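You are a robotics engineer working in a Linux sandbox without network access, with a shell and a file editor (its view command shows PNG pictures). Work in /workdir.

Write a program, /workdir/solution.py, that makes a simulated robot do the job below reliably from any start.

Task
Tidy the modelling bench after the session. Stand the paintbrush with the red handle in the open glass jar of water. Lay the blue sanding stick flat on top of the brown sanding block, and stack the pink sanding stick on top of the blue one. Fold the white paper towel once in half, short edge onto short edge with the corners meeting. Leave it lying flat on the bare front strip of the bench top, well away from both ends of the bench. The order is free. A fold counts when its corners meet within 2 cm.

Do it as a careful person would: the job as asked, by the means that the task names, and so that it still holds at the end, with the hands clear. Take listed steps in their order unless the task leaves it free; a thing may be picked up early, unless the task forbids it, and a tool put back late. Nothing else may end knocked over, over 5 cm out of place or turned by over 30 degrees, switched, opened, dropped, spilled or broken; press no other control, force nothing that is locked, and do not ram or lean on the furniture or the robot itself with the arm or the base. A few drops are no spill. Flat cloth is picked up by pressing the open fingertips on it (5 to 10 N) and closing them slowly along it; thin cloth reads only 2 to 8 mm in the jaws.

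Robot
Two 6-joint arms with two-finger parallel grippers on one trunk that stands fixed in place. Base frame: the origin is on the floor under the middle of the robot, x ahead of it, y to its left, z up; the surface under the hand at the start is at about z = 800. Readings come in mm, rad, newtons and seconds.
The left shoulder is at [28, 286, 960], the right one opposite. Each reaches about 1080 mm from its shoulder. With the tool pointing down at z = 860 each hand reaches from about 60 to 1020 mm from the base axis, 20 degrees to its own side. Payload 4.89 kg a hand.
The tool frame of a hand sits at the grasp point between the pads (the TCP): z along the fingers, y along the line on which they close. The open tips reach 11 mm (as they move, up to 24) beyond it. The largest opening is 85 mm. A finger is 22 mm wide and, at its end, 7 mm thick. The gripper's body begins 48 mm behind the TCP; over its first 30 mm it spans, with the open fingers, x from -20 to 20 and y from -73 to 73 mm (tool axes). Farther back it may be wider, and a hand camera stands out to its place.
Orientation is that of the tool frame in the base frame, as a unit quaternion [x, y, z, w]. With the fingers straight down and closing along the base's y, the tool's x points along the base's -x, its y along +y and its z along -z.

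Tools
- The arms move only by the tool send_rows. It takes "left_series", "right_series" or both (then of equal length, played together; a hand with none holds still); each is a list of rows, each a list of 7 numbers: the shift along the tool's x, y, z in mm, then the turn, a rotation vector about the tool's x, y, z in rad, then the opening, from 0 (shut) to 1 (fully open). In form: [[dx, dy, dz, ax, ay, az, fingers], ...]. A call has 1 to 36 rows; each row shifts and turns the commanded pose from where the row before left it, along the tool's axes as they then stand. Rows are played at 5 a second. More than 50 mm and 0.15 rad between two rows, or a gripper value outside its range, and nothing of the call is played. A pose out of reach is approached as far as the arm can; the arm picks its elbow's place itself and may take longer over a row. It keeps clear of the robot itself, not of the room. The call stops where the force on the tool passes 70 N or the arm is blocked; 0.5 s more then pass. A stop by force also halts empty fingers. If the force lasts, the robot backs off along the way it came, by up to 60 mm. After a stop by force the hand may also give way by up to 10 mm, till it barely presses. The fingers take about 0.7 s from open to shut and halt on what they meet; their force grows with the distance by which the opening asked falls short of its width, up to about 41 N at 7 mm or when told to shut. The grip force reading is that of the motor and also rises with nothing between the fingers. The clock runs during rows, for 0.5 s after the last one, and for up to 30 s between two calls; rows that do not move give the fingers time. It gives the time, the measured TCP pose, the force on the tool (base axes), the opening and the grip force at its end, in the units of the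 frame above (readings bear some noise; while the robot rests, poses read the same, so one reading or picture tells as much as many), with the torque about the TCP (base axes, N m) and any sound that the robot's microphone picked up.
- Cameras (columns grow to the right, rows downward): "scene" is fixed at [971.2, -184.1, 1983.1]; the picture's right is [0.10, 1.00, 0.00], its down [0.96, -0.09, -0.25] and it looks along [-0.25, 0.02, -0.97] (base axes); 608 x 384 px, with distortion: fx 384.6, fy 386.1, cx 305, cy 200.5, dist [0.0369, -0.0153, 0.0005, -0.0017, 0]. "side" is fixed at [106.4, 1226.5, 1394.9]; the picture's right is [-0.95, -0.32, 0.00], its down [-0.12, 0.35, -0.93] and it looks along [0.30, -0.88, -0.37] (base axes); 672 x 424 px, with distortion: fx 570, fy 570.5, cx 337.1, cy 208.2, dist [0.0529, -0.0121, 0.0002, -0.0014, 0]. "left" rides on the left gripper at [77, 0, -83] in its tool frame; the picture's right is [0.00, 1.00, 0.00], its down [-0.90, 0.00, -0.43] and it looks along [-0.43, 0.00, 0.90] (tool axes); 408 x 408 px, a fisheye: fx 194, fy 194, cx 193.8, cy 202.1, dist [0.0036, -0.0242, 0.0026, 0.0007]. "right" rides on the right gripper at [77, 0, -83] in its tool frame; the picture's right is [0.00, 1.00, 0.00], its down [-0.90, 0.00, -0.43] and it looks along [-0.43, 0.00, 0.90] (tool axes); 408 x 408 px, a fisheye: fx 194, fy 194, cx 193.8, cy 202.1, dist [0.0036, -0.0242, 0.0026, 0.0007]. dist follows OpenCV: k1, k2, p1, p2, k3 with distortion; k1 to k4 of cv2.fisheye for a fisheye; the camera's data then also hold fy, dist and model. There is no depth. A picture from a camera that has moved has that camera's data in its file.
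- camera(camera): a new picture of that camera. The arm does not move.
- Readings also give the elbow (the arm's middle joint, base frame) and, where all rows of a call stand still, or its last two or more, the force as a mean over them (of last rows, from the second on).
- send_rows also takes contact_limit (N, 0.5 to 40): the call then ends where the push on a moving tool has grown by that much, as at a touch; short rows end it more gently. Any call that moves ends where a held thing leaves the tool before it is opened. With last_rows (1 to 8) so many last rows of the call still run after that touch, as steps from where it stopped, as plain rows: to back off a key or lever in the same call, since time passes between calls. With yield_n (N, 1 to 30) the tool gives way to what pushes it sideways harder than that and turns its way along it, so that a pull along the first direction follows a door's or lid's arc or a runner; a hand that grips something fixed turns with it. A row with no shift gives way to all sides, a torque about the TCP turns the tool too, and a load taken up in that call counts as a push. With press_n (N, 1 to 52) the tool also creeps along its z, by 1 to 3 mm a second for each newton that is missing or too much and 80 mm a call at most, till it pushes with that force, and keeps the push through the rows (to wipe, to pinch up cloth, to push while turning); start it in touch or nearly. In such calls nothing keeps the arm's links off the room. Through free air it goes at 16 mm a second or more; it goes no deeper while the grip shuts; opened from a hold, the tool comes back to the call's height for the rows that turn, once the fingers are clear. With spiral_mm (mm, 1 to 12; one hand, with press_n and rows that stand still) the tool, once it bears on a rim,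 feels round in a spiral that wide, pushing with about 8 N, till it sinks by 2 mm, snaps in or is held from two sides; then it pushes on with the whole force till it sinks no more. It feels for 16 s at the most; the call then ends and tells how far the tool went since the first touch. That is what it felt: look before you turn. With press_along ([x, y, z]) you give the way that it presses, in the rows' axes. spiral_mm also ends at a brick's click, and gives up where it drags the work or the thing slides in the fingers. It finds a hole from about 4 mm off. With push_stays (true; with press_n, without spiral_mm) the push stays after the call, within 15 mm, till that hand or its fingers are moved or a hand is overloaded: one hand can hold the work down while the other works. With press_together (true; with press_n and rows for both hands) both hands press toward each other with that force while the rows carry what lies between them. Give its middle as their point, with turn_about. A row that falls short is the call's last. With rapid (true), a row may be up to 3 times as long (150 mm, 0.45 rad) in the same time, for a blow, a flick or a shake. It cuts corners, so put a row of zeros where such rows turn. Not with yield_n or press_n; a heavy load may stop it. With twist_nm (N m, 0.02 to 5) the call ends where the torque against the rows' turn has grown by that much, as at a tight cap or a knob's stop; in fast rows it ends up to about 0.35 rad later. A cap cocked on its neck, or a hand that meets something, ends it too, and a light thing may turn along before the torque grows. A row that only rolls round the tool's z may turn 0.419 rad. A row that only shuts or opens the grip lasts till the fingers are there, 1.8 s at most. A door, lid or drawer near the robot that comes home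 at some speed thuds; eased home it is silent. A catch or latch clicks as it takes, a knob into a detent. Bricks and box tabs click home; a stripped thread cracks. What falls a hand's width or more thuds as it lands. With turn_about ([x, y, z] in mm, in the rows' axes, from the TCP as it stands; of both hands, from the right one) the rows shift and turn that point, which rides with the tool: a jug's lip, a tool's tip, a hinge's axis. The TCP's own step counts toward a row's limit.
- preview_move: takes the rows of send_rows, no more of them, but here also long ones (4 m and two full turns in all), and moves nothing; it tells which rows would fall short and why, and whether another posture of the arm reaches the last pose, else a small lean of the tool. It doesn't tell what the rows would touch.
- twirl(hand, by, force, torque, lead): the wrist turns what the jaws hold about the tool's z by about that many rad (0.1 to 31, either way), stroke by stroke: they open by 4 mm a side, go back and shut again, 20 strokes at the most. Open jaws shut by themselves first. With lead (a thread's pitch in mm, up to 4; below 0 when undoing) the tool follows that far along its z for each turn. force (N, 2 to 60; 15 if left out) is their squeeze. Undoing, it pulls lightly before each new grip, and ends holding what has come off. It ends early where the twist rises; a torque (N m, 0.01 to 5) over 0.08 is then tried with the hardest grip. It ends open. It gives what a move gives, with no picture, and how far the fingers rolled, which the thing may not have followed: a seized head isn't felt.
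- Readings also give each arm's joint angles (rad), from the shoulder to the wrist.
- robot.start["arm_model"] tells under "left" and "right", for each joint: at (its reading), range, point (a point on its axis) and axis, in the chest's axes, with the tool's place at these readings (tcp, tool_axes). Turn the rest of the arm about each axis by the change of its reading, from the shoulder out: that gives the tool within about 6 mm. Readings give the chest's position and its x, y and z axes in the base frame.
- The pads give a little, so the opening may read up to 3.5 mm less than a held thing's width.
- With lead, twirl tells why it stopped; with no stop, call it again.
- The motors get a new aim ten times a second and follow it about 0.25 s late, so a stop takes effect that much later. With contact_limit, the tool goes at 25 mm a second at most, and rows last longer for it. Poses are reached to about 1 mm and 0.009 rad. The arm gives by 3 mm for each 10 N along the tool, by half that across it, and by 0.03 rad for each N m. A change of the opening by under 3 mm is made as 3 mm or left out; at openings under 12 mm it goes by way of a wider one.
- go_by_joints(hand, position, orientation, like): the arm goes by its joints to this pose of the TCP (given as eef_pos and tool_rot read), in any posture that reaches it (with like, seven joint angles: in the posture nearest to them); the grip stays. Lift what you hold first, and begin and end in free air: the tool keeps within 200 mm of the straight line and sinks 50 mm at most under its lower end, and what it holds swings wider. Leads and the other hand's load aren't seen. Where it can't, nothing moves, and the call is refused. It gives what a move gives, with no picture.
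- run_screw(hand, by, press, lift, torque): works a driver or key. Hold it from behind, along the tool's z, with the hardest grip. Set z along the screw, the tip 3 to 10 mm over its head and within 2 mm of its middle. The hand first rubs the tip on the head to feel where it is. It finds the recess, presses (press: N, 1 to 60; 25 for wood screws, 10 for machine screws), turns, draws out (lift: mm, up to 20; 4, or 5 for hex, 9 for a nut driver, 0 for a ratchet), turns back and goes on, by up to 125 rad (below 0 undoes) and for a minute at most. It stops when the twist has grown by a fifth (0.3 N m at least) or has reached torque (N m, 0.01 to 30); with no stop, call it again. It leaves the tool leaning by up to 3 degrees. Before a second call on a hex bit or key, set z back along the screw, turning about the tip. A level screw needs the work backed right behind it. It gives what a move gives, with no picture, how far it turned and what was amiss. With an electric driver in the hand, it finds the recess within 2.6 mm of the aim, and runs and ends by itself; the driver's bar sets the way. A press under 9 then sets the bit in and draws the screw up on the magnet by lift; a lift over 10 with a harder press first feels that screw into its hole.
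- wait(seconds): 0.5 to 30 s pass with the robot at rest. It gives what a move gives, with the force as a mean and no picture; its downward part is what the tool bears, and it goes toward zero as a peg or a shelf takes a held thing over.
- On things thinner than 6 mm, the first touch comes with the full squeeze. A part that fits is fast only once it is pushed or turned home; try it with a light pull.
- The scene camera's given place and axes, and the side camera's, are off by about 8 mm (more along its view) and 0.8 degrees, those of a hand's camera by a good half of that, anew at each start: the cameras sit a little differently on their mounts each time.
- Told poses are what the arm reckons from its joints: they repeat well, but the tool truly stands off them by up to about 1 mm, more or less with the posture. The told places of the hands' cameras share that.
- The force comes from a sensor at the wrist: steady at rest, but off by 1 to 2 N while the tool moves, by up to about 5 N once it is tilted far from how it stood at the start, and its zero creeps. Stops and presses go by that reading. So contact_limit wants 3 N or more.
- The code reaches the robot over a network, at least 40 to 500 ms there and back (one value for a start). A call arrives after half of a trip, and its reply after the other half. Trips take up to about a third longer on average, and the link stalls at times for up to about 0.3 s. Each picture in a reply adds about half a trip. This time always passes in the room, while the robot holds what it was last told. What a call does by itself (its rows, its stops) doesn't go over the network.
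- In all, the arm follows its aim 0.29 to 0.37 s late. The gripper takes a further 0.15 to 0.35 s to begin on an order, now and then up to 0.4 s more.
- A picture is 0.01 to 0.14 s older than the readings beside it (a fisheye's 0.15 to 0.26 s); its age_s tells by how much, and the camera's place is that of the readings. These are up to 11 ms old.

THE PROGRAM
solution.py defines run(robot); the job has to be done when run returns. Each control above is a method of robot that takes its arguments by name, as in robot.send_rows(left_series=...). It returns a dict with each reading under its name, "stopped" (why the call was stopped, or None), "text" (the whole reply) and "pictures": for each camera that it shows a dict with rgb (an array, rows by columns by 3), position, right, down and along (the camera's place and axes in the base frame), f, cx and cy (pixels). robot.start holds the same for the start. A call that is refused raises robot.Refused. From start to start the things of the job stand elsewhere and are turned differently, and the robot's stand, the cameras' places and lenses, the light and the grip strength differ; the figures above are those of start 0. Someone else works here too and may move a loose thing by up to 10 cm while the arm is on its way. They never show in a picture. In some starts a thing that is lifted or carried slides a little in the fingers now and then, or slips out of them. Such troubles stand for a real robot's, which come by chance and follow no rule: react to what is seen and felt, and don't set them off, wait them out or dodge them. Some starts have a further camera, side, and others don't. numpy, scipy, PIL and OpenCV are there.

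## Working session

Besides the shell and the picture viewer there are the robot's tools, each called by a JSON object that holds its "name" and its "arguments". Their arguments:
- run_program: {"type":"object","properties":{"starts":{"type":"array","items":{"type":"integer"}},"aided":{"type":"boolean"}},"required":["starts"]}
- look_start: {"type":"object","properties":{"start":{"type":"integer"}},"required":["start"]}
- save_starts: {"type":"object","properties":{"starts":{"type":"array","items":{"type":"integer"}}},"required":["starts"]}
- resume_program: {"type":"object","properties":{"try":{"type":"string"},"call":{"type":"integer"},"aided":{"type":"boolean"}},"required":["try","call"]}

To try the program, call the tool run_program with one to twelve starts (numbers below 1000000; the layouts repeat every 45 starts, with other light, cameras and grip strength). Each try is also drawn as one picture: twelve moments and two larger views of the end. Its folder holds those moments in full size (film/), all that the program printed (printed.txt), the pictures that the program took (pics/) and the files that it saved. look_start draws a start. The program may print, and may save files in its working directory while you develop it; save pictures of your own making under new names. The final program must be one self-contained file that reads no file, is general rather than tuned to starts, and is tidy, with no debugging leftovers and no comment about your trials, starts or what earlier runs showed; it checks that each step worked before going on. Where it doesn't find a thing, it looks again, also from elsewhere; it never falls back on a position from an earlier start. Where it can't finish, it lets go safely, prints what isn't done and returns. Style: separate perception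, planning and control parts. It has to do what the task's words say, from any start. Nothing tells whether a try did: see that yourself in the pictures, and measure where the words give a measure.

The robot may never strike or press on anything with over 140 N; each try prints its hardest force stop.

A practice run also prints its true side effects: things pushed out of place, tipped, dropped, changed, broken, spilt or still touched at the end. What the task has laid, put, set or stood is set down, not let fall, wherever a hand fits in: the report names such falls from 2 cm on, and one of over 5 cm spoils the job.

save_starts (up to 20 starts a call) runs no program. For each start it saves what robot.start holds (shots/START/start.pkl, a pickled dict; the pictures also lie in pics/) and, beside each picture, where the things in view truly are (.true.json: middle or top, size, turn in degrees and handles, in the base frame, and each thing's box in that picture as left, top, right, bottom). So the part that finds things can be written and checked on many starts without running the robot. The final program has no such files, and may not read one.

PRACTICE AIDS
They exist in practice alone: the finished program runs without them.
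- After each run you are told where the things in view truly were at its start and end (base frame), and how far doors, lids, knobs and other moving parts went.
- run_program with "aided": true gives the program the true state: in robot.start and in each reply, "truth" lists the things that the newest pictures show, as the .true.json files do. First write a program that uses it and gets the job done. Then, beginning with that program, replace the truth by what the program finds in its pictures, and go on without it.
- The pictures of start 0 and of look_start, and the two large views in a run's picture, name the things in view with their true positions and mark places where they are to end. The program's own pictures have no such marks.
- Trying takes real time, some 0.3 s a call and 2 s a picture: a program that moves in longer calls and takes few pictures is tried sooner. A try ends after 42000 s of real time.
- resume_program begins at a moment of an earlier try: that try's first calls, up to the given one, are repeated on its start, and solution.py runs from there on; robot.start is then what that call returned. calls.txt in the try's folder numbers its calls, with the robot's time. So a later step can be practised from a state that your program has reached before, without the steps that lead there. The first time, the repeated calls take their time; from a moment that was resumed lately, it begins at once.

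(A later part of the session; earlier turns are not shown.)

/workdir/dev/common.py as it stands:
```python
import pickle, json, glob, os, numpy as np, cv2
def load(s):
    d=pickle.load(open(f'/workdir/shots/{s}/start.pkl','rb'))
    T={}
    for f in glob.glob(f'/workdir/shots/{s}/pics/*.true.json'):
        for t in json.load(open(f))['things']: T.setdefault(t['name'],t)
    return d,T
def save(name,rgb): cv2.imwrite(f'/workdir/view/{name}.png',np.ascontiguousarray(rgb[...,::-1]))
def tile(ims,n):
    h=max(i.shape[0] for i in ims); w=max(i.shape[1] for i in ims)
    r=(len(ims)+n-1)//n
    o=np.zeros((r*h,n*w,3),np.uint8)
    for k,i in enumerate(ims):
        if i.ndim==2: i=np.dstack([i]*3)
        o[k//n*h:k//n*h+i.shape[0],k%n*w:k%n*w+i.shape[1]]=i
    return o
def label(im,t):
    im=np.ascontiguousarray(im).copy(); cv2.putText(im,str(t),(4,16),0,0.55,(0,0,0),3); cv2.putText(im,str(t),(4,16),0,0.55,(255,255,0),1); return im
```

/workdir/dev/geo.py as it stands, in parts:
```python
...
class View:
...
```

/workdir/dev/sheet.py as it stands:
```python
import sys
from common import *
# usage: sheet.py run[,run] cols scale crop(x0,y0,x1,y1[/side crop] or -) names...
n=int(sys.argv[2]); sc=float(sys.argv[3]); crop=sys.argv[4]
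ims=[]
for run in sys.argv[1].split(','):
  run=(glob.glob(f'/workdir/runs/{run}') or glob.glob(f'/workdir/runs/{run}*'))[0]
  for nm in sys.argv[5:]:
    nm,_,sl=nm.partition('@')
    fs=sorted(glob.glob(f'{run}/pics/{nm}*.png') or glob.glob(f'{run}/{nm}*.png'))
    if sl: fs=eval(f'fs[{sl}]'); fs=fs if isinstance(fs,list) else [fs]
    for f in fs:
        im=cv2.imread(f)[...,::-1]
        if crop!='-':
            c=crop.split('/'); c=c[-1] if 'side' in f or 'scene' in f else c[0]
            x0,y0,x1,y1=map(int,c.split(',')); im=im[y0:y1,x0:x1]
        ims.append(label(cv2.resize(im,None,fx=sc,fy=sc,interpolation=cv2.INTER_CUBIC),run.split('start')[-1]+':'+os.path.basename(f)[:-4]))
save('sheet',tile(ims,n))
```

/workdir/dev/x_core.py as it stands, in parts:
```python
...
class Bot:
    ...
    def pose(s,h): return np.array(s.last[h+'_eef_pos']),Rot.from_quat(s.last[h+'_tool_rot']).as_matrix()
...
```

{"name": "run_program", "arguments": {"starts": [0,3,6,9], "aided": true}}

```text
start 0: the program ran to its end; ended at 38 s after 20 calls; force stops 0; side effects: none; picture: runs/006_start0/film.png
truly, at the start (base frame, mm): wide brush middle [520.0, -399.0, 804.0], turned 165.0 degrees; rinse jar middle [661.0, -426.0, 837.0], turned -100.0 degrees; medium sanding stick middle [467.0, 245.0, 804.0], turned 130.0 degrees; coarse sanding block middle [967.0, -163.0, 817.0], turned -157.0 degrees; fine sanding stick middle [528.0, 447.0, 804.0], turned 157.0 degrees; paper towel middle [570.0, 0.0, 801.0], its own corners [[436.0, -86.0, 803.0], [714.0, -69.0, 804.0], [705.0, 86.0, 800.0], [426.0, 69.0, 803.0]], 100% lying open; bench front top [545.0, -50.0, 800.0], turned -90.0 degrees; booth fan switch middle [804.0, -536.0, 831.0],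 turned to -13.0 degrees (shut -13.0, open 13.0); booth light switch middle [804.0, -564.0, 831.0], turned to -13.0 degrees (shut -13.0, open 13.0); round brush middle [801.0, -444.0, 804.0], turned 4.0 degrees; fine brush middle [810.0, -477.0, 804.0], turned 7.0 degrees; display base middle [780.0, -325.0, 810.0], turned -90.0 degrees; twin booster model middle [803.0, 47.0, 818.0], turned -126.0 degrees; unpainted model wing middle [750.0, 375.0, 802.0], turned -95.0 degrees; black clamp handle middle [825.0, 305.0, 807.0], turned to -0.0 degrees (shut 0.0, open 40.0); spring clamp middle [837.0, 317.0, 807.0], turned -52.0 degrees
truly, at the end (base frame, mm): wide brush middle [520.0, -399.0, 804.0], turned 165.0 degrees; rinse jar middle [661.0, -426.0, 837.0], turned -100.0 degrees; medium sanding stick middle [467.0, 245.0, 804.0], turned 130.0 degrees; coarse sanding block middle [967.0, -163.0, 817.0], turned -157.0 degrees; fine sanding stick middle [528.0, 447.0, 804.0], turned 157.0 degrees; paper towel middle [564.0, 0.0, 802.0], its own corners [[502.0, -85.0, 804.0], [504.0, -78.0, 800.0], [500.0, 77.0, 800.0], [490.0, 70.0, 804.0]], 50% lying open; bench front top [545.0, -50.0, 800.0], turned -90.0 degrees; twin booster model middle [803.0, 47.0, 818.0], turned -126.0 degrees; curled sandpaper middle [860.0, 23.0, 804.0], its own corners [[860.0, 52.0, 802.0], [834.0, 12.0, 802.0], [861.0, -5.0, 802.0], [887.0, 35.0, 802.0]], 100% lying open; cutting mat middle [872.0, 1.0, 801.0], turned -90.0 degrees; display base middle [780.0, -325.0, 810.0], turned -90.0 degrees; black clamp handle middle [825.0, 305.0, 807.0], turned to -0.0 degrees (shut 0.0, open 40.0); unpainted model wing middle [750.0, 375.0, 802.0], turned -95.0 degrees; spring clamp middle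 [837.0, 317.0, 807.0], turned -52.0 degrees; flat sandpaper middle [856.0, 301.0, 800.0], its own corners [[829.0, 316.0, 800.0], [851.0, 271.0, 800.0], [882.0, 287.0, 800.0], [860.0, 331.0, 800.0]], 100% lying open; water cup middle [967.0, -10.0, 821.0], turned -90.0 degrees
truly, parts that move: booth fan switch turns from -13 (shut) to 13 (open) degrees: -13 at the start, -13 to -13 on the way, -13 at the end; booth light switch turns from -13 (shut) to 13 (open) degrees: -13 at the start, -13 to -13 on the way, -13 at the end; black clamp handle turns from 0 (shut) to 40 (open) degrees: -0 at the start, -0 to -0 on the way, -0 at the end
variant {'W': 52, 'side': 16, 'F': 8, 'pitch': 0.7, 'dir': 1, 'err': 0}
  >> pinched [[-82, -36, 3], [144, -20, 1], [133, 135, 0], [-93, 119, 3]] top 823.0 open 0.84 gaps 227.0 227.0 1.6 1.6
  >> lifted [[-63, -37, 14], [-54, -30, 15], [-66, 124, 18], [-73, 116, 10]] top 950.0 open 0.08 gaps 11.0 13.0 1.6 1.6
  >> laid [[-43, -35, 5], [-40, -28, 0], [-45, 127, 0], [-55, 119, 4]] top 824.0 open 0.48 gaps 9.0 13.0 1.6 1.6
  >> end [[-43, -35, 4], [-41, -28, 0], [-45, 127, 0], [-55, 120, 4]] top 811.0 open 0.5 gaps 8.0 13.0 60.1 60.1
real 416.7961275577545

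start 3: the program ran to its end; ended at 43 s after 20 calls; force stops 0; side effects: none; picture: runs/006_start3/film.png
truly, at the start (base frame, mm): wide brush middle [598.0, -204.0, 804.0], turned 162.0 degrees; rinse jar middle [513.0, -385.0, 837.0], turned -35.0 degrees; medium sanding stick middle [485.0, 434.0, 804.0], turned 5.0 degrees; coarse sanding block middle [793.0, -195.0, 817.0], turned -35.0 degrees; fine sanding stick middle [533.0, 282.0, 804.0], turned -61.0 degrees; paper towel middle [570.0, 0.0, 801.0], its own corners [[436.0, -86.0, 803.0], [714.0, -69.0, 804.0], [705.0, 86.0, 800.0], [426.0, 69.0, 803.0]], 100% lying open; bench front top [545.0, -50.0, 800.0], turned -90.0 degrees; twin booster model middle [803.0, 46.0, 818.0], turned -126.0 degrees; display base middle [780.0, -325.0, 810.0], turned -90.0 degrees; unpainted model wing middle [750.0, 375.0, 802.0], turned -95.0 degrees; black clamp handle middle [825.0, 305.0, 807.0], turned to -0.0 degrees (shut 0.0, open 40.0); curled sandpaper middle [860.0, 23.0, 804.0], its own corners [[860.0, 52.0, 802.0], [834.0, 12.0, 802.0], [861.0, -6.0, 802.0], [887.0, 35.0, 802.0]], 100% lying open
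truly, at the end (base frame, mm): wide brush middle [598.0, -204.0, 804.0], turned 162.0 degrees; rinse jar middle [513.0, -385.0, 837.0], turned -35.0 degrees; medium sanding stick middle [485.0, 434.0, 804.0], turned 5.0 degrees; coarse sanding block middle [793.0, -195.0, 817.0], turned -35.0 degrees; fine sanding stick middle [533.0, 282.0, 804.0], turned -61.0 degrees; paper towel middle [568.0, -1.0, 803.0], its own corners [[501.0, -83.0, 804.0], [518.0, -81.0, 800.0], [508.0, 74.0, 800.0], [490.0, 71.0, 803.0]], 48% lying open; bench front top [545.0, -50.0, 800.0], turned -90.0 degrees; twin booster model middle [803.0, 46.0, 818.0], turned -126.0 degrees; curled sandpaper middle [860.0, 23.0, 804.0], its own corners [[860.0, 52.0, 802.0], [834.0, 12.0, 802.0], [861.0, -6.0, 802.0], [887.0, 35.0, 802.0]], 100% lying open; cutting mat middle [872.0, 1.0, 801.0], turned -90.0 degrees; display base middle [780.0, -325.0, 810.0], turned -90.0 degrees; black clamp handle middle [825.0, 305.0, 807.0], turned to -0.0 degrees (shut 0.0, open 40.0); unpainted model wing middle [750.0, 375.0, 802.0], turned -95.0 degrees; spring clamp middle [837.0, 317.0, 807.0], turned -52.0 degrees; flat sandpaper middle [856.0, 301.0, 800.0], its own corners [[829.0, 316.0, 800.0], [851.0, 271.0, 800.0], [882.0, 286.0, 800.0], [860.0, 331.0, 800.0]], 100% lying open; water cup middle [967.0, -10.0, 821.0], turned -90.0 degrees
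truly, parts that move: black clamp handle turns from 0 (shut) to 40 (open) degrees: -0 at the start, -0 to -0 on the way, -0 at the end
variant {'W': 52, 'side': 16, 'F': 8, 'pitch': 0.01, 'dir': 1, 'err': 3}
  >> pinched [[-83, -35, 3], [142, -22, 1], [135, 133, 0], [-93, 120, 3]] top 813.0 open 0.85 gaps 225.0 228.0 1.9 1.9
  >> lifted [[-64, -35, 10], [-48, -31, 19], [-64, 123, 18], [-73, 119, 6]] top 941.0 open 0.07 gaps 19.0 16.0 1.9 1.9
  >> laid [[-44, -34, 4], [-27, -31, 0], [-37, 124, 0], [-55, 121, 3]] top 820.0 open 0.46 gaps 18.0 18.0 1.9 1.9
  >> end [[-44, -33, 4], [-27, -31, 0], [-37, 124, 0], [-55, 121, 3]] top 819.0 open 0.48 gaps 18.0 18.0 60.1 59.5
real 484.3294851779938

start 6: the program ran to its end; ended at 42 s after 20 calls; force stops 0; side effects: none; picture: runs/006_start6/film.png
truly, at the start (base frame, mm): wide brush middle [661.0, -442.0, 804.0], turned 137.0 degrees; rinse jar middle [488.0, -466.0, 837.0], turned -152.0 degrees; medium sanding stick middle [656.0, 249.0, 804.0], turned -165.0 degrees; coarse sanding block middle [1003.0, -237.0, 817.0], turned -141.0 degrees; fine sanding stick middle [569.0, 412.0, 804.0], turned 52.0 degrees; paper towel middle [620.0, -50.0, 801.0], its own corners [[486.0, -136.0, 803.0], [764.0, -119.0, 804.0], [755.0, 36.0, 800.0], [476.0, 18.0, 803.0]], 100% lying open; bench front top [595.0, -100.0, 800.0], turned -90.0 degrees; twin booster model middle [853.0, -4.0, 818.0], turned -126.0 degrees; unpainted model wing middle [800.0, 325.0, 802.0], turned -95.0 degrees
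truly, at the end (base frame, mm): wide brush middle [661.0, -442.0, 804.0], turned 137.0 degrees; rinse jar middle [488.0, -466.0, 837.0], turned -152.0 degrees; medium sanding stick middle [656.0, 249.0, 804.0], turned -165.0 degrees; coarse sanding block middle [1003.0, -237.0, 817.0], turned -141.0 degrees; fine sanding stick middle [569.0, 412.0, 804.0], turned 52.0 degrees; paper towel middle [623.0, -49.0, 803.0], its own corners [[682.0, -126.0, 800.0], [689.0, -121.0, 800.0], [679.0, 34.0, 801.0], [679.0, 29.0, 800.0]], 45% lying open; bench front top [595.0, -100.0, 800.0], turned -90.0 degrees; twin booster model middle [853.0, -4.0, 818.0], turned -126.0 degrees; curled sandpaper middle [910.0, -27.0, 804.0], its own corners [[910.0, 2.0, 802.0], [884.0, -38.0, 802.0], [911.0, -56.0, 802.0], [937.0, -15.0, 802.0]], 100% lying open; cutting mat middle [922.0, -49.0, 801.0], turned -90.0 degrees; display base middle [830.0, -375.0, 810.0], turned -90.0 degrees; black clamp handle middle [875.0, 255.0, 807.0], turned to -0.0 degrees (shut 0.0, open 40.0); unpainted model wing middle [800.0, 325.0, 802.0], turned -95.0 degrees; spring clamp middle [887.0, 267.0, 807.0], turned -52.0 degrees; flat sandpaper middle [906.0, 251.0, 800.0], its own corners [[879.0, 266.0, 800.0], [901.0, 221.0, 800.0], [932.0, 236.0, 800.0], [910.0, 281.0, 800.0]], 100% lying open; water cup middle [1017.0, -60.0, 821.0], turned -90.0 degrees
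truly, parts that move: black clamp handle turns from 0 (shut) to 40 (open) degrees: -0 at the start, -0 to -0 on the way, -0 at the end
variant {'W': 52, 'side': 16, 'F': 8, 'pitch': 0.7, 'dir': -1, 'err': -3}
  >> pinched [[-81, -37, 3], [144, -20, 1], [134, 135, 0], [-94, 117, 3]] top 813.0 open 0.84 gaps 226.0 229.0 2.0 2.0
  >> lifted [[110, -27, 19], [128, -21, 13], [108, 132, 13], [101, 127, 14]] top 939.0 open 0.07 gaps 20.0 9.0 2.0 2.0
  >> laid [[87, -26, 0], [96, -20, 0], [85, 134, 0], [85, 129, 0]] top 817.0 open 0.43 gaps 11.0 5.0 2.0 2.0
  >> end [[87, -26, 0], [94, -21, 0], [84, 134, 1], [84, 129, 0]] top 811.0 open 0.45 gaps 9.0 5.0 60.4 60.0
real 485.7710528373718

start 9: the program ran to its end; ended at 40 s after 20 calls; force stops 0; side effects: none; picture: runs/006_start9/film.png
truly, at the start (base frame, mm): wide brush middle [465.0, -483.0, 804.0], turned -163.0 degrees; rinse jar middle [518.0, -254.0, 837.0], turned 145.0 degrees; medium sanding stick middle [418.0, 226.0, 804.0], turned 156.0 degrees; coarse sanding block middle [722.0, -194.0, 817.0], turned 89.0 degrees; fine sanding stick middle [433.0, 457.0, 804.0], turned -58.0 degrees; paper towel middle [520.0, 0.0, 801.0], its own corners [[386.0, -86.0, 803.0], [664.0, -69.0, 804.0], [655.0, 86.0, 800.0], [376.0, 69.0, 803.0]], 100% lying open; bench front top [495.0, -50.0, 800.0], turned -90.0 degrees; round brush middle [751.0, -444.0, 804.0], turned 4.0 degrees; fine brush middle [760.0, -477.0, 804.0], turned 7.0 degrees; display base middle [730.0, -325.0, 810.0], turned -90.0 degrees
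truly, at the end (base frame, mm): wide brush middle [465.0, -483.0, 804.0], turned -163.0 degrees; rinse jar middle [518.0, -254.0, 837.0], turned 145.0 degrees; medium sanding stick middle [418.0, 226.0, 804.0], turned 156.0 degrees; coarse sanding block middle [722.0, -194.0, 817.0], turned 89.0 degrees; fine sanding stick middle [433.0, 457.0, 804.0], turned -58.0 degrees; paper towel middle [526.0, -1.0, 802.0], its own corners [[457.0, -83.0, 803.0], [475.0, -81.0, 800.0], [464.0, 74.0, 800.0], [447.0, 72.0, 803.0]], 53% lying open; bench front top [495.0, -50.0, 800.0], turned -90.0 degrees; twin booster model middle [753.0, 47.0, 818.0], turned -126.0 degrees; curled sandpaper middle [810.0, 23.0, 804.0], its own corners [[810.0, 52.0, 802.0], [784.0, 12.0, 802.0], [811.0, -5.0, 802.0], [837.0, 35.0, 802.0]], 100% lying open; cutting mat middle [822.0, 1.0, 801.0], turned -90.0 degrees; display base middle [730.0, -325.0, 810.0], turned -90.0 degrees; black clamp handle middle [775.0, 305.0, 807.0], turned to -0.0 degrees (shut 0.0, open 40.0); spring clamp middle [787.0, 317.0, 807.0], turned -52.0 degrees; unpainted model wing middle [700.0, 375.0, 802.0], turned -95.0 degrees; flat sandpaper middle [806.0, 301.0, 800.0], its own corners [[779.0, 316.0, 800.0], [801.0, 271.0, 800.0], [832.0, 287.0, 800.0], [810.0, 331.0, 800.0]], 100% lying open; water cup middle [917.0, -10.0, 821.0], turned -90.0 degrees
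truly, parts that move: black clamp handle turns from 0 (shut) to 40 (open) degrees: -0 at the start, -0 to -0 on the way, -0 at the end
variant {'W': 60, 'side': 22, 'F': 8, 'pitch': 0.7, 'dir': 1, 'err': 6}
  >> pinched [[-80, -34, 3], [138, -21, 1], [130, 133, 0], [-89, 120, 3]] top 824.0 open 0.81 gaps 218.0 219.0 1.6 1.6
  >> lifted [[-63, -34, 7], [-43, -34, 25], [-57, 120, 21], [-76, 120, 7]] top 947.0 open 0.08 gaps 27.0 24.0 1.6 1.6
  >> laid [[-41, -33, 3], [-20, -31, 0], [-31, 124, 0], [-51, 122, 3]] top 826.0 open 0.51 gaps 21.0 20.0 1.6 1.6
  >> end [[-38, -33, 3], [-20, -31, 0], [-31, 124, 0], [-48, 122, 3]] top 808.0 open 0.53 gaps 18.0 17.0 60.1 60.1
real 490.5626721382141
```

```bash
cd /workdir/dev; python3 sheet.py 006_start0,006_start3,006_start6,006_start9 6 1.2 70,90,330,330/220,110,480,350 '*left@1:' '*side@-3' '*side@-1'
```

```text
(no output)
```

View /workdir/view/sheet.png

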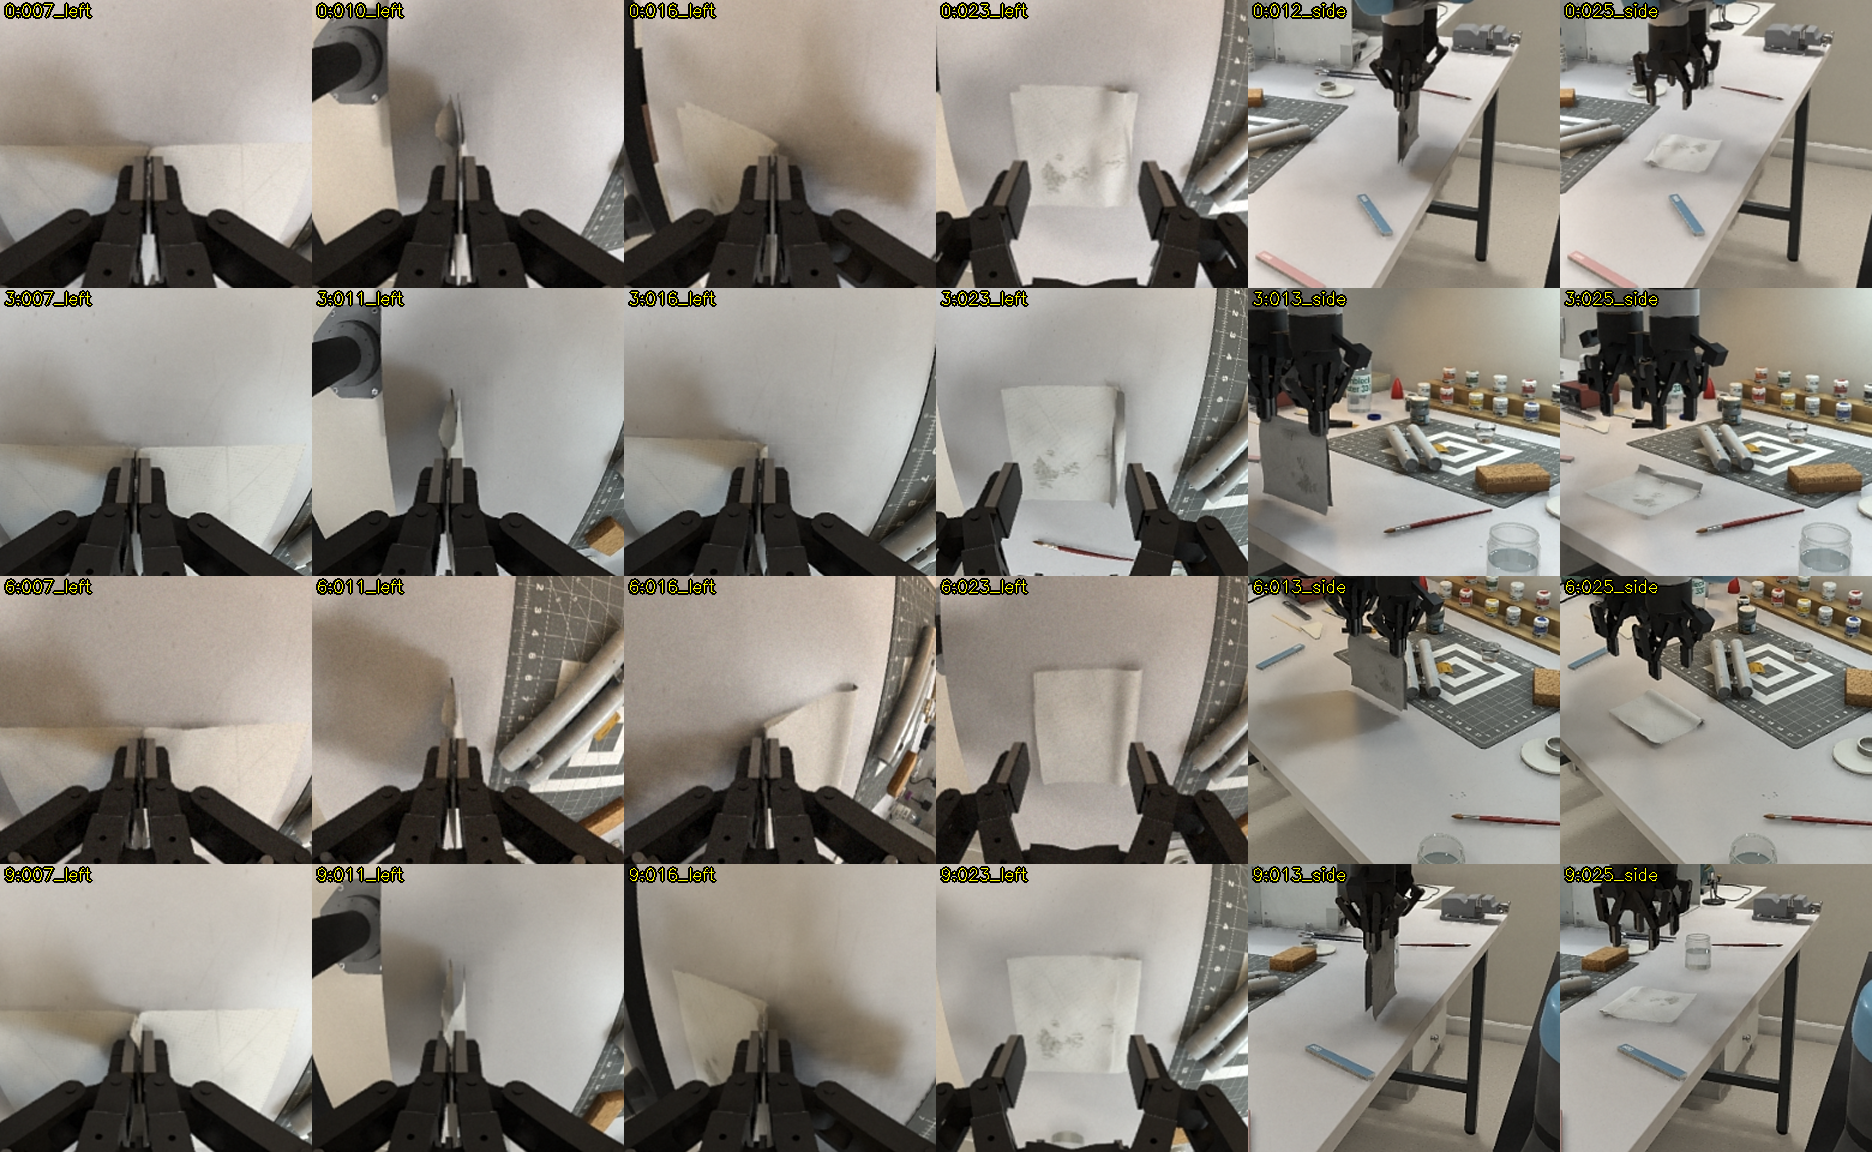

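```bash
cd /workdir
head -1 runs/004_start0/printed.txt | cut -c200-700; grep -n "^\['stopped" runs/004_start0/printed.txt | tail -1 | rev | cut -c1-200 | rev; cd dev; python3 -c "
from common import *; from geo import *
def ray(s,c,uv,rel=True):
    d,T=load(s); v=View(d['pictures'][c]); o=np.array(T['bench front']['top']); o[2]=0
    return v.pos-o*rel, v.ray(uv)[0]
print('green lamp',tri([ray(4,'scene',(572,210)),ray(7,'scene',(572,232)),ray(8,'scene',(28,150)),ray(8,'side',(52,62)),ray(0,'side',(-5,68))]))
print('booth top front-left',tri([ray(0,'scene',(149,241)),ray(10,'scene',(160,243)),ray(4,'scene',(165,255)),ray(26,'side',(272,62)),ray(8,'side',(352,80))]))
v=View(load(0)[0]['pictures']['scene']); print('plate',v.hit([(181,72),(330,58),(178,10)],798).round())
v=View(load(10)[0]['pictures']['scene']); print('plate',v.hit([(208,98),(500,108),(382,38)],798).round())
v=View(load(13)[0]['pictures']['scene']); print('plate',v.hit([(305,96)],798).round())
v=View(load(5)[0]['pictures']['scene']); print('plate',v.hit([(417,132),(478,137),(480,290)],798).round())
v=View(load(26)[0]['pictures']['side']); 
print('lamp corners', tri([ray(1,'scene',(131,160)),ray(2,'scene',(74,159)),ray(9,'scene',(100,216)),ray(15,'scene',(190,73))]),tri([ray(1,'scene',(122,212)),ray(2,'scene',(75,205)),ray(9,'scene',(103,267)),ray(15,'scene',(178,115))]))
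print('water bottle top',tri([ray(0,'scene',(521,274)),ray(10,'scene',(563,329)),ray(4,'scene',(443,248)),ray(26,'side',(64,245))]))
"
```

```text
l_rot', 'right_wrist_force', 'right_moment', 'right_grip_width', 'right_grasp_force', 'right_joint angles', 'right_elbow', 'chest position', 'chest axes', 'truth', 'pictures', 'arm_model'] <class 'list'>
green lamp (array([ 363.96952036,  587.24520372, 1281.25993795]), [21.8, 2.8, 15.8, 14.6, 23.5])
booth top front-left (array([ 265.09448654, -423.86562913, 1151.27808707]), [31.2, 49.7, 94.1, 19.6, 29.6])
plate [[ 168. -535.  798.]
 [ 162.  -16.  798.]
 [ -83. -540.  798.]]
plate [[ 175. -549.  798.]
 [ 190.  375.  798.]
 [ -52.    9.  798.]]
plate [[-54. -35. 798.]]
plate [[ 197. -553.  798.]
 [ -29. -569.  798.]
 [ -77.  -17.  798.]]
lamp corners (array([ 477.89826441, -148.9377123 , 1258.36232187]), [27.4, 1.5, 17.5, 13.7]) (array([ 498.04807203,  -34.18735499, 1270.04558276]), [31.4, 2.0, 10.0, 25.5])
water bottle top (array([427.3227888 , 436.49538567, 963.32829779]), [16.7, 14.1, 6.6, 0.6])bash: rev: command not found
bash: rev: command not found
```

```bash
mkdir -p /workdir/src && cd /workdir/src && cat > a_common.py <<'EOF'
"""Tidies the modelling bench: stacks the sanding sticks, folds the towel, stands the brush in the jar.

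Lengths are in mm, angles in rad. A "frame" is a 4 x 4 pose in the robot's base frame.
Parts: 1 dimensions and geometry, 2 perception, 3 planning, 4 control, 5 the job.
"""
import itertools

import cv2
import numpy as np
from scipy import ndimage, optimize
from scipy.spatial.transform import Rotation

# ======================================================================================
# 1. Dimensions and geometry
# ======================================================================================

HANDS = ("left", "right")
UP = np.array([0.0, 0.0, 1.0])
BENCH_Z = 800.0

# Length, width and height. A thing's frame lies in the middle of its underside, x along it.
MAT = (331.0, 484.0, 2.0)
BLOCK = (110.0, 62.0, 30.0)
STICK = (140.0, 19.0, 8.0)
TOWEL = (278.0, 155.0, 1.0)
JAR_RADIUS, JAR_HEIGHT, JAR_FLOOR = 30.0, 74.0, 4.0
# The brush's frame lies in the tip of the bristles; its handle runs along -x.
BRUSH_LENGTH, BRUSH_RADIUS = 187.0, 4.0

# The bench's frame lies in the middle of its bare front strip and is found from the cutting mat.
MAT_ON_BENCH = (327.0, 51.0, 0.0)
STRIP_HALF = (130.0, 600.0)
FURNITURE = [  # boxes in the bench's frame: lowest corner, highest corner
    ((245, -1000, 0), (700, -465, 360)),    # spray booth
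    ((440, -190, 435), (700, 60, 540)),     # panel lamp
    ((270, 490, 370), (470, 700, 600)),     # desk lamp
    ((-180, -900, 0), (60, -760, 110)),     # vice
    ((505, -470, 0), (700, 900, 130)),      # bottles and paint rack
    ((385, 395, 0), (470, 480, 175)),       # water bottle
    ((245, 600, 0), (400, 760, 100)),       # paint shaker
]
STAND = [((-90, -550, 700), (190, 550, 800)), ((-95, -40, 800), (-15, 40, 2000))]  # base frame

FULL_OPENING = 85.0
FINGER_HALF_WIDTH = 11.0


def frame(position=(0, 0, 0), rotation=None):
    result = np.eye(4)
    result[:3, 3] = position
    if rotation is not None:
        result[:3, :3] = rotation
    return result


def turn(rotation_vector):
    return Rotation.from_rotvec(rotation_vector).as_matrix()


def level_frame(x, y, z, yaw=0.0):
    return frame((x, y, z), turn(UP * yaw))


def shifted(pose, shift):
    return frame(pose[:3, 3] + shift, pose[:3, :3])


def raised(pose, height):
    return shifted(pose, UP * height)


def apply(pose, points):
    return np.asarray(points, float) @ pose[:3, :3].T + pose[:3, 3]


def inverse(pose):
    return frame(-pose[:3, :3].T @ pose[:3, 3], pose[:3, :3].T)


def yaw_of(pose):
    return np.arctan2(pose[1, 0], pose[0, 0])


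def wrap(angle, period=2 * np.pi):
    return (angle + period / 2) % period - period / 2


def unit(vector):
    return vector / (np.linalg.norm(vector, axis=-1, keepdims=True) + 1e-12)


def apart(a, b):
    """The level distance between two frames."""
    return float(np.linalg.norm(a[:2, 3] - b[:2, 3]))


def tool_axes(yaw, lean=0.0):
    """Fingers down with the camera towards yaw; lean swings the fingertips the same way."""
    return turn(UP * yaw) @ turn((0, -lean, 0)) @ np.diag([1.0, -1.0, -1.0])


def tip_reach(opening):
    """How far the fingertips stand beyond the TCP: they swing forward as the jaws shut."""
    link = 57.15
    return 24.0 - link + np.sqrt(link ** 2 - (opening / 2 - 5.0) ** 2)


def tool_at(tip, axes, opening=0.0):
    """The tool's frame that puts the point between the fingertips at tip."""
    return frame(np.asarray(tip, float) - axes[:, 2] * tip_reach(opening), axes)


class Trouble(Exception):
    """A step did not work; the job looks again and tries anew."""


EOF
cat > c_kin.py <<'EOF'
# ======================================================================================
# 3. Planning
# ======================================================================================

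class Arm:
    """Kinematics of one arm in its elbow-up posture, for stacks of tool frames."""

    def __init__(self, hand, model, chest):
        point = np.array(model["point"]) + chest
        across = np.array(model["axis"][1])
        in_plane = point - np.outer(point @ across, across)
        self.side = 1.0 if hand == "left" else -1.0
        self.base = point[0]
        self.upper = np.linalg.norm(in_plane[3] - in_plane[1])
        self.fore = np.linalg.norm(in_plane[4] - in_plane[3])
        self.offset = abs((point[5] - point[0]) @ across)
        self.wrist = np.linalg.norm(np.cross(point[5] - point[6], model["axis"][6]))
        self.tool = abs((np.array(model["tcp"]) + chest - point[5]) @ model["axis"][6])
        self.limits = np.array(model["range"])[[0, 1, 3, 4, 5, 6]]
        self.limits[2] = 0.30, 2.65  # neither stretched out nor folded up

    def solve(self, poses):
        """Joint angles, their least distance from a limit, and the places of the joints."""
        x, z = poses[:, :3, 0], poses[:, :3, 2]
        wrist3 = poses[:, :3, 3] - self.tool * z
        out = wrist3 - self.base
        radius = np.hypot(out[:, 0], out[:, 1])
        heading = np.arctan2(out[:, 1], out[:, 0]) + self.side * np.arcsin(np.minimum(self.offset / radius, 1))
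        ahead = np.stack([np.cos(heading), np.sin(heading), 0 * heading], 1)
        across = np.cross(UP, ahead)
        link = unit(np.cross(z, across))
        wrist2 = wrist3 - self.wrist * link
        far, high = np.sum((wrist2 - self.base) * ahead, 1), wrist2[:, 2] - self.base[2]
        bend = (far ** 2 + high ** 2 - self.upper ** 2 - self.fore ** 2) / (2 * self.upper * self.fore)
        elbow = np.arccos(np.clip(bend, -1, 1))
        shoulder = np.arctan2(far, high) - np.arctan2(self.fore * np.sin(elbow), self.upper + self.fore * np.cos(elbow))
        pitch = np.arctan2(-link[:, 2], np.sum(link * ahead, 1))
        roll = np.arcsin(np.clip(np.sum(z * across, 1), -1, 1))
        spin = np.arctan2(np.sum(np.cross(link, x) * z, 1), -np.sum(link * x, 1))
        joints = np.stack([-self.side * heading, shoulder, elbow, shoulder + elbow - pitch,
                           np.pi / 2 + self.side * roll, self.side * spin], 1)
        slack = np.minimum(joints - self.limits[:, 0], self.limits[:, 1] - joints).min(1)
        slack = np.minimum.reduce([slack, 1.0 - np.abs(roll), (radius - 1.7 * self.offset) / self.offset])
        elbow_at = self.base + self.upper * (ahead * np.sin(shoulder)[:, None] + UP * np.cos(shoulder)[:, None])
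        wrist1 = wrist2 + self.side * self.offset * across
        return joints, slack, (elbow_at, wrist1, wrist2, wrist3)

    def spheres(self, poses, opening):
        """Centres (pose, sphere, xyz) and radii of spheres that cover the hand, wrist and forearm."""
        elbow, wrist1, wrist2, wrist3 = self.solve(poses)[2]
        local = hand_spheres(opening)
        hand = np.einsum("nij,kj->nki", poses[:, :3, :3], local[:, :3]) + poses[:, None, :3, 3]
        forearm = [wrist1 + (elbow - wrist1) * share for share in np.linspace(0, 1, 6)]
        links = np.stack([wrist3, wrist2, (wrist1 + wrist2) / 2] + forearm, 1)
        return np.concatenate([hand, links], 1), np.r_[local[:, 3], 58, 58, 48, 62, 48, 48, 48, 52, 70]


def hand_spheres(opening):
    """Spheres (x, y, z, radius) in the tool's frame that cover fingers, body and camera."""
    half, tip = opening / 2, tip_reach(opening)
    knuckle = 48 + opening / 8
    spheres = [(0, 0, -70, 32), (0, 0, -100, 42), (0, 0, -140, 42), (0, 0, -190, 46), (0, 0, -275, 45),
               (85, 0, -92, 27), (55, 0, -112, 18)]
    for side in (-1, 1):
        spheres += [(x, side * (half + 4), tip - depth, 7) for x in (-6, 6) for depth in (7, 20)]
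        spheres += [(0, side * (half + 8), tip - 36, 15), (0, side * (half + 20), tip - 52, 18),
                    (0, side * (half + 20 + knuckle) / 2, -48, 19), (0, side * knuckle, -68, 19)]
    return np.array(spheres, float)


def box_distance(points, box):
    low, high = np.array(box, float)
    return np.linalg.norm(np.maximum(np.maximum(low - points, points - high), 0), axis=-1)


def split_axes(axes):
    """Tool axes as a yaw with the fingers down, followed by a swing about a level axis."""
    pivot = np.cross(-UP, axes[:, 2])
    swing = unit(pivot) * np.arctan2(np.linalg.norm(pivot), -axes[2, 2])
    upright = turn(-swing) @ axes
    return yaw_of(upright), upright.T @ swing


def glide(start, goal, step=45.0, winding=0):
    """Tool frames, one a row, along a straight line; they ease in and out."""
    (yaw0, swing0), (yaw1, swing1) = split_axes(start[:3, :3]), split_axes(goal[:3, :3])
    yaw = wrap(yaw1 - yaw0) + 2 * np.pi * winding
    angle = np.hypot(yaw, np.linalg.norm(swing1 - swing0)) * 1.1
    full_speed_rows = max(np.linalg.norm(goal[:3, 3] - start[:3, 3]) / step, angle / 0.14, 0.5)
    count = int(np.ceil(full_speed_rows + min(full_speed_rows, 2)))
    speed = np.minimum(np.minimum(np.arange(count), np.arange(count)[::-1]) + 1, 3.0)
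    while speed.sum() / speed.max() < full_speed_rows:
        speed = np.insert(speed, len(speed) // 2, speed.max())
    return np.array([frame(start[:3, 3] + (goal[:3, 3] - start[:3, 3]) * share,
                           tool_axes(yaw0 + yaw * share) @ turn(swing0 + (swing1 - swing0) * share))
                     for share in np.cumsum(speed) / speed.sum()])


EOF
cd ../dev && cat > t_kin.py <<'EOF'
exec(open('../src/a_common.py').read()); exec(open('../src/c_kin.py').read())
from common import load
for s in [0,9]:
    d,T=load(s)
    for h in HANDS:
        a=Arm(h,d['arm_model'][h],np.array(d['chest position']))
        P=frame(d[h+'_eef_pos'],Rotation.from_quat(d[h+'_tool_rot']).as_matrix())
        print(a.upper,a.fore,a.offset,a.wrist,a.tool,a.solve(P[None])[0].round(3),d[h+'_joint angles'])
a=Arm('left',d['arm_model']['left'],np.array(d['chest position'])); print(a.solve(frame([676.4, 98.8, 950.1],Rotation.from_quat([0.683, 0.727, -0.051, 0.053]).as_matrix())[None])[0].round(3),[0.236, 0.496, 0.0, 1.464, 2.002, 1.428, -1.271])
a=Arm('right',d['arm_model']['right'],np.array(d['chest position'])); print(a.solve(frame([687.2, -83.9, 949.6],Rotation.from_quat([0.727, -0.683, -0.053, -0.051]).as_matrix())[None])[0].round(3),[0.251, 0.538, 0.0, 1.396, 1.963, 1.426, -1.379])
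A=frame((0,0,0),tool_axes(.3,.4)); B=frame((300,0,0),tool_axes(2.9,-1.0)); g=glide(A,B); print(np.abs(g[-1]-B).max(),len(g),max(Rotation.from_matrix(x[:3,:3].T@y[:3,:3]).magnitude() for x,y in zip(g,g[1:])))
for L in (1,10,50,100,400): print(np.diff(glide(A,shifted(A,[L,0,0]))[:,0,3],prepend=0).round())
EOF
python3 t_kin.py; grep "^\['stopped" ../runs/004_start0/printed.txt | tail -1 | tail -c 150
```

```text
425.05121960997207 391.94104567423926 133.99317 99.95440244691876 241.9761299999999 [[0.238 0.077 1.632 1.707 1.57  0.238]] [0.237, 0.077, 0.0, 1.632, 1.709, 1.569, 0.239]
424.98251909006467 392.0418255811488 133.96289999999996 99.97213706385192 241.99671 [[-0.336  0.137  1.485  1.622  1.571 -0.336]] [-0.337, 0.138, 0.0, 1.485, 1.621, 1.571, -0.337]
425.03787788502586 391.9693225613177 133.96139999999997 99.98237096432598 242.07772999999992 [[ 0.379 -0.013  1.456  1.443  1.571  0.379]] [0.379, -0.014, 0.0, 1.456, 1.442, 1.571, 0.379]
424.97959105717206 391.90908383581757 134.02702 100.10295594030974 242.10431999999992 [[-0.301  0.052  1.594  1.646  1.571 -0.301]] [-0.302, 0.052, 0.0, 1.593, 1.646, 1.571, -0.302]
[[ 0.236  0.495  1.465  2.002  1.43  -1.269]] [0.236, 0.496, 0.0, 1.464, 2.002, 1.428, -1.271]
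[[ 0.252  0.538  1.396  1.963  1.427 -1.379]] [0.251, 0.538, 0.0, 1.396, 1.963, 1.426, -1.379]
1.0001999228848035e-12 26 0.12302666418676113
[1.]
[10.]
[12. 25. 12.]
[11. 22. 33. 22. 11.]
[15. 30. 44. 44. 44. 44. 44. 44. 44. 30. 15.]
oints allow a turn about the tool's z of", "right joints allow a turn about the tool's z of", 'chest position', 'chest axes', 'truth', 'pictures'] []
```

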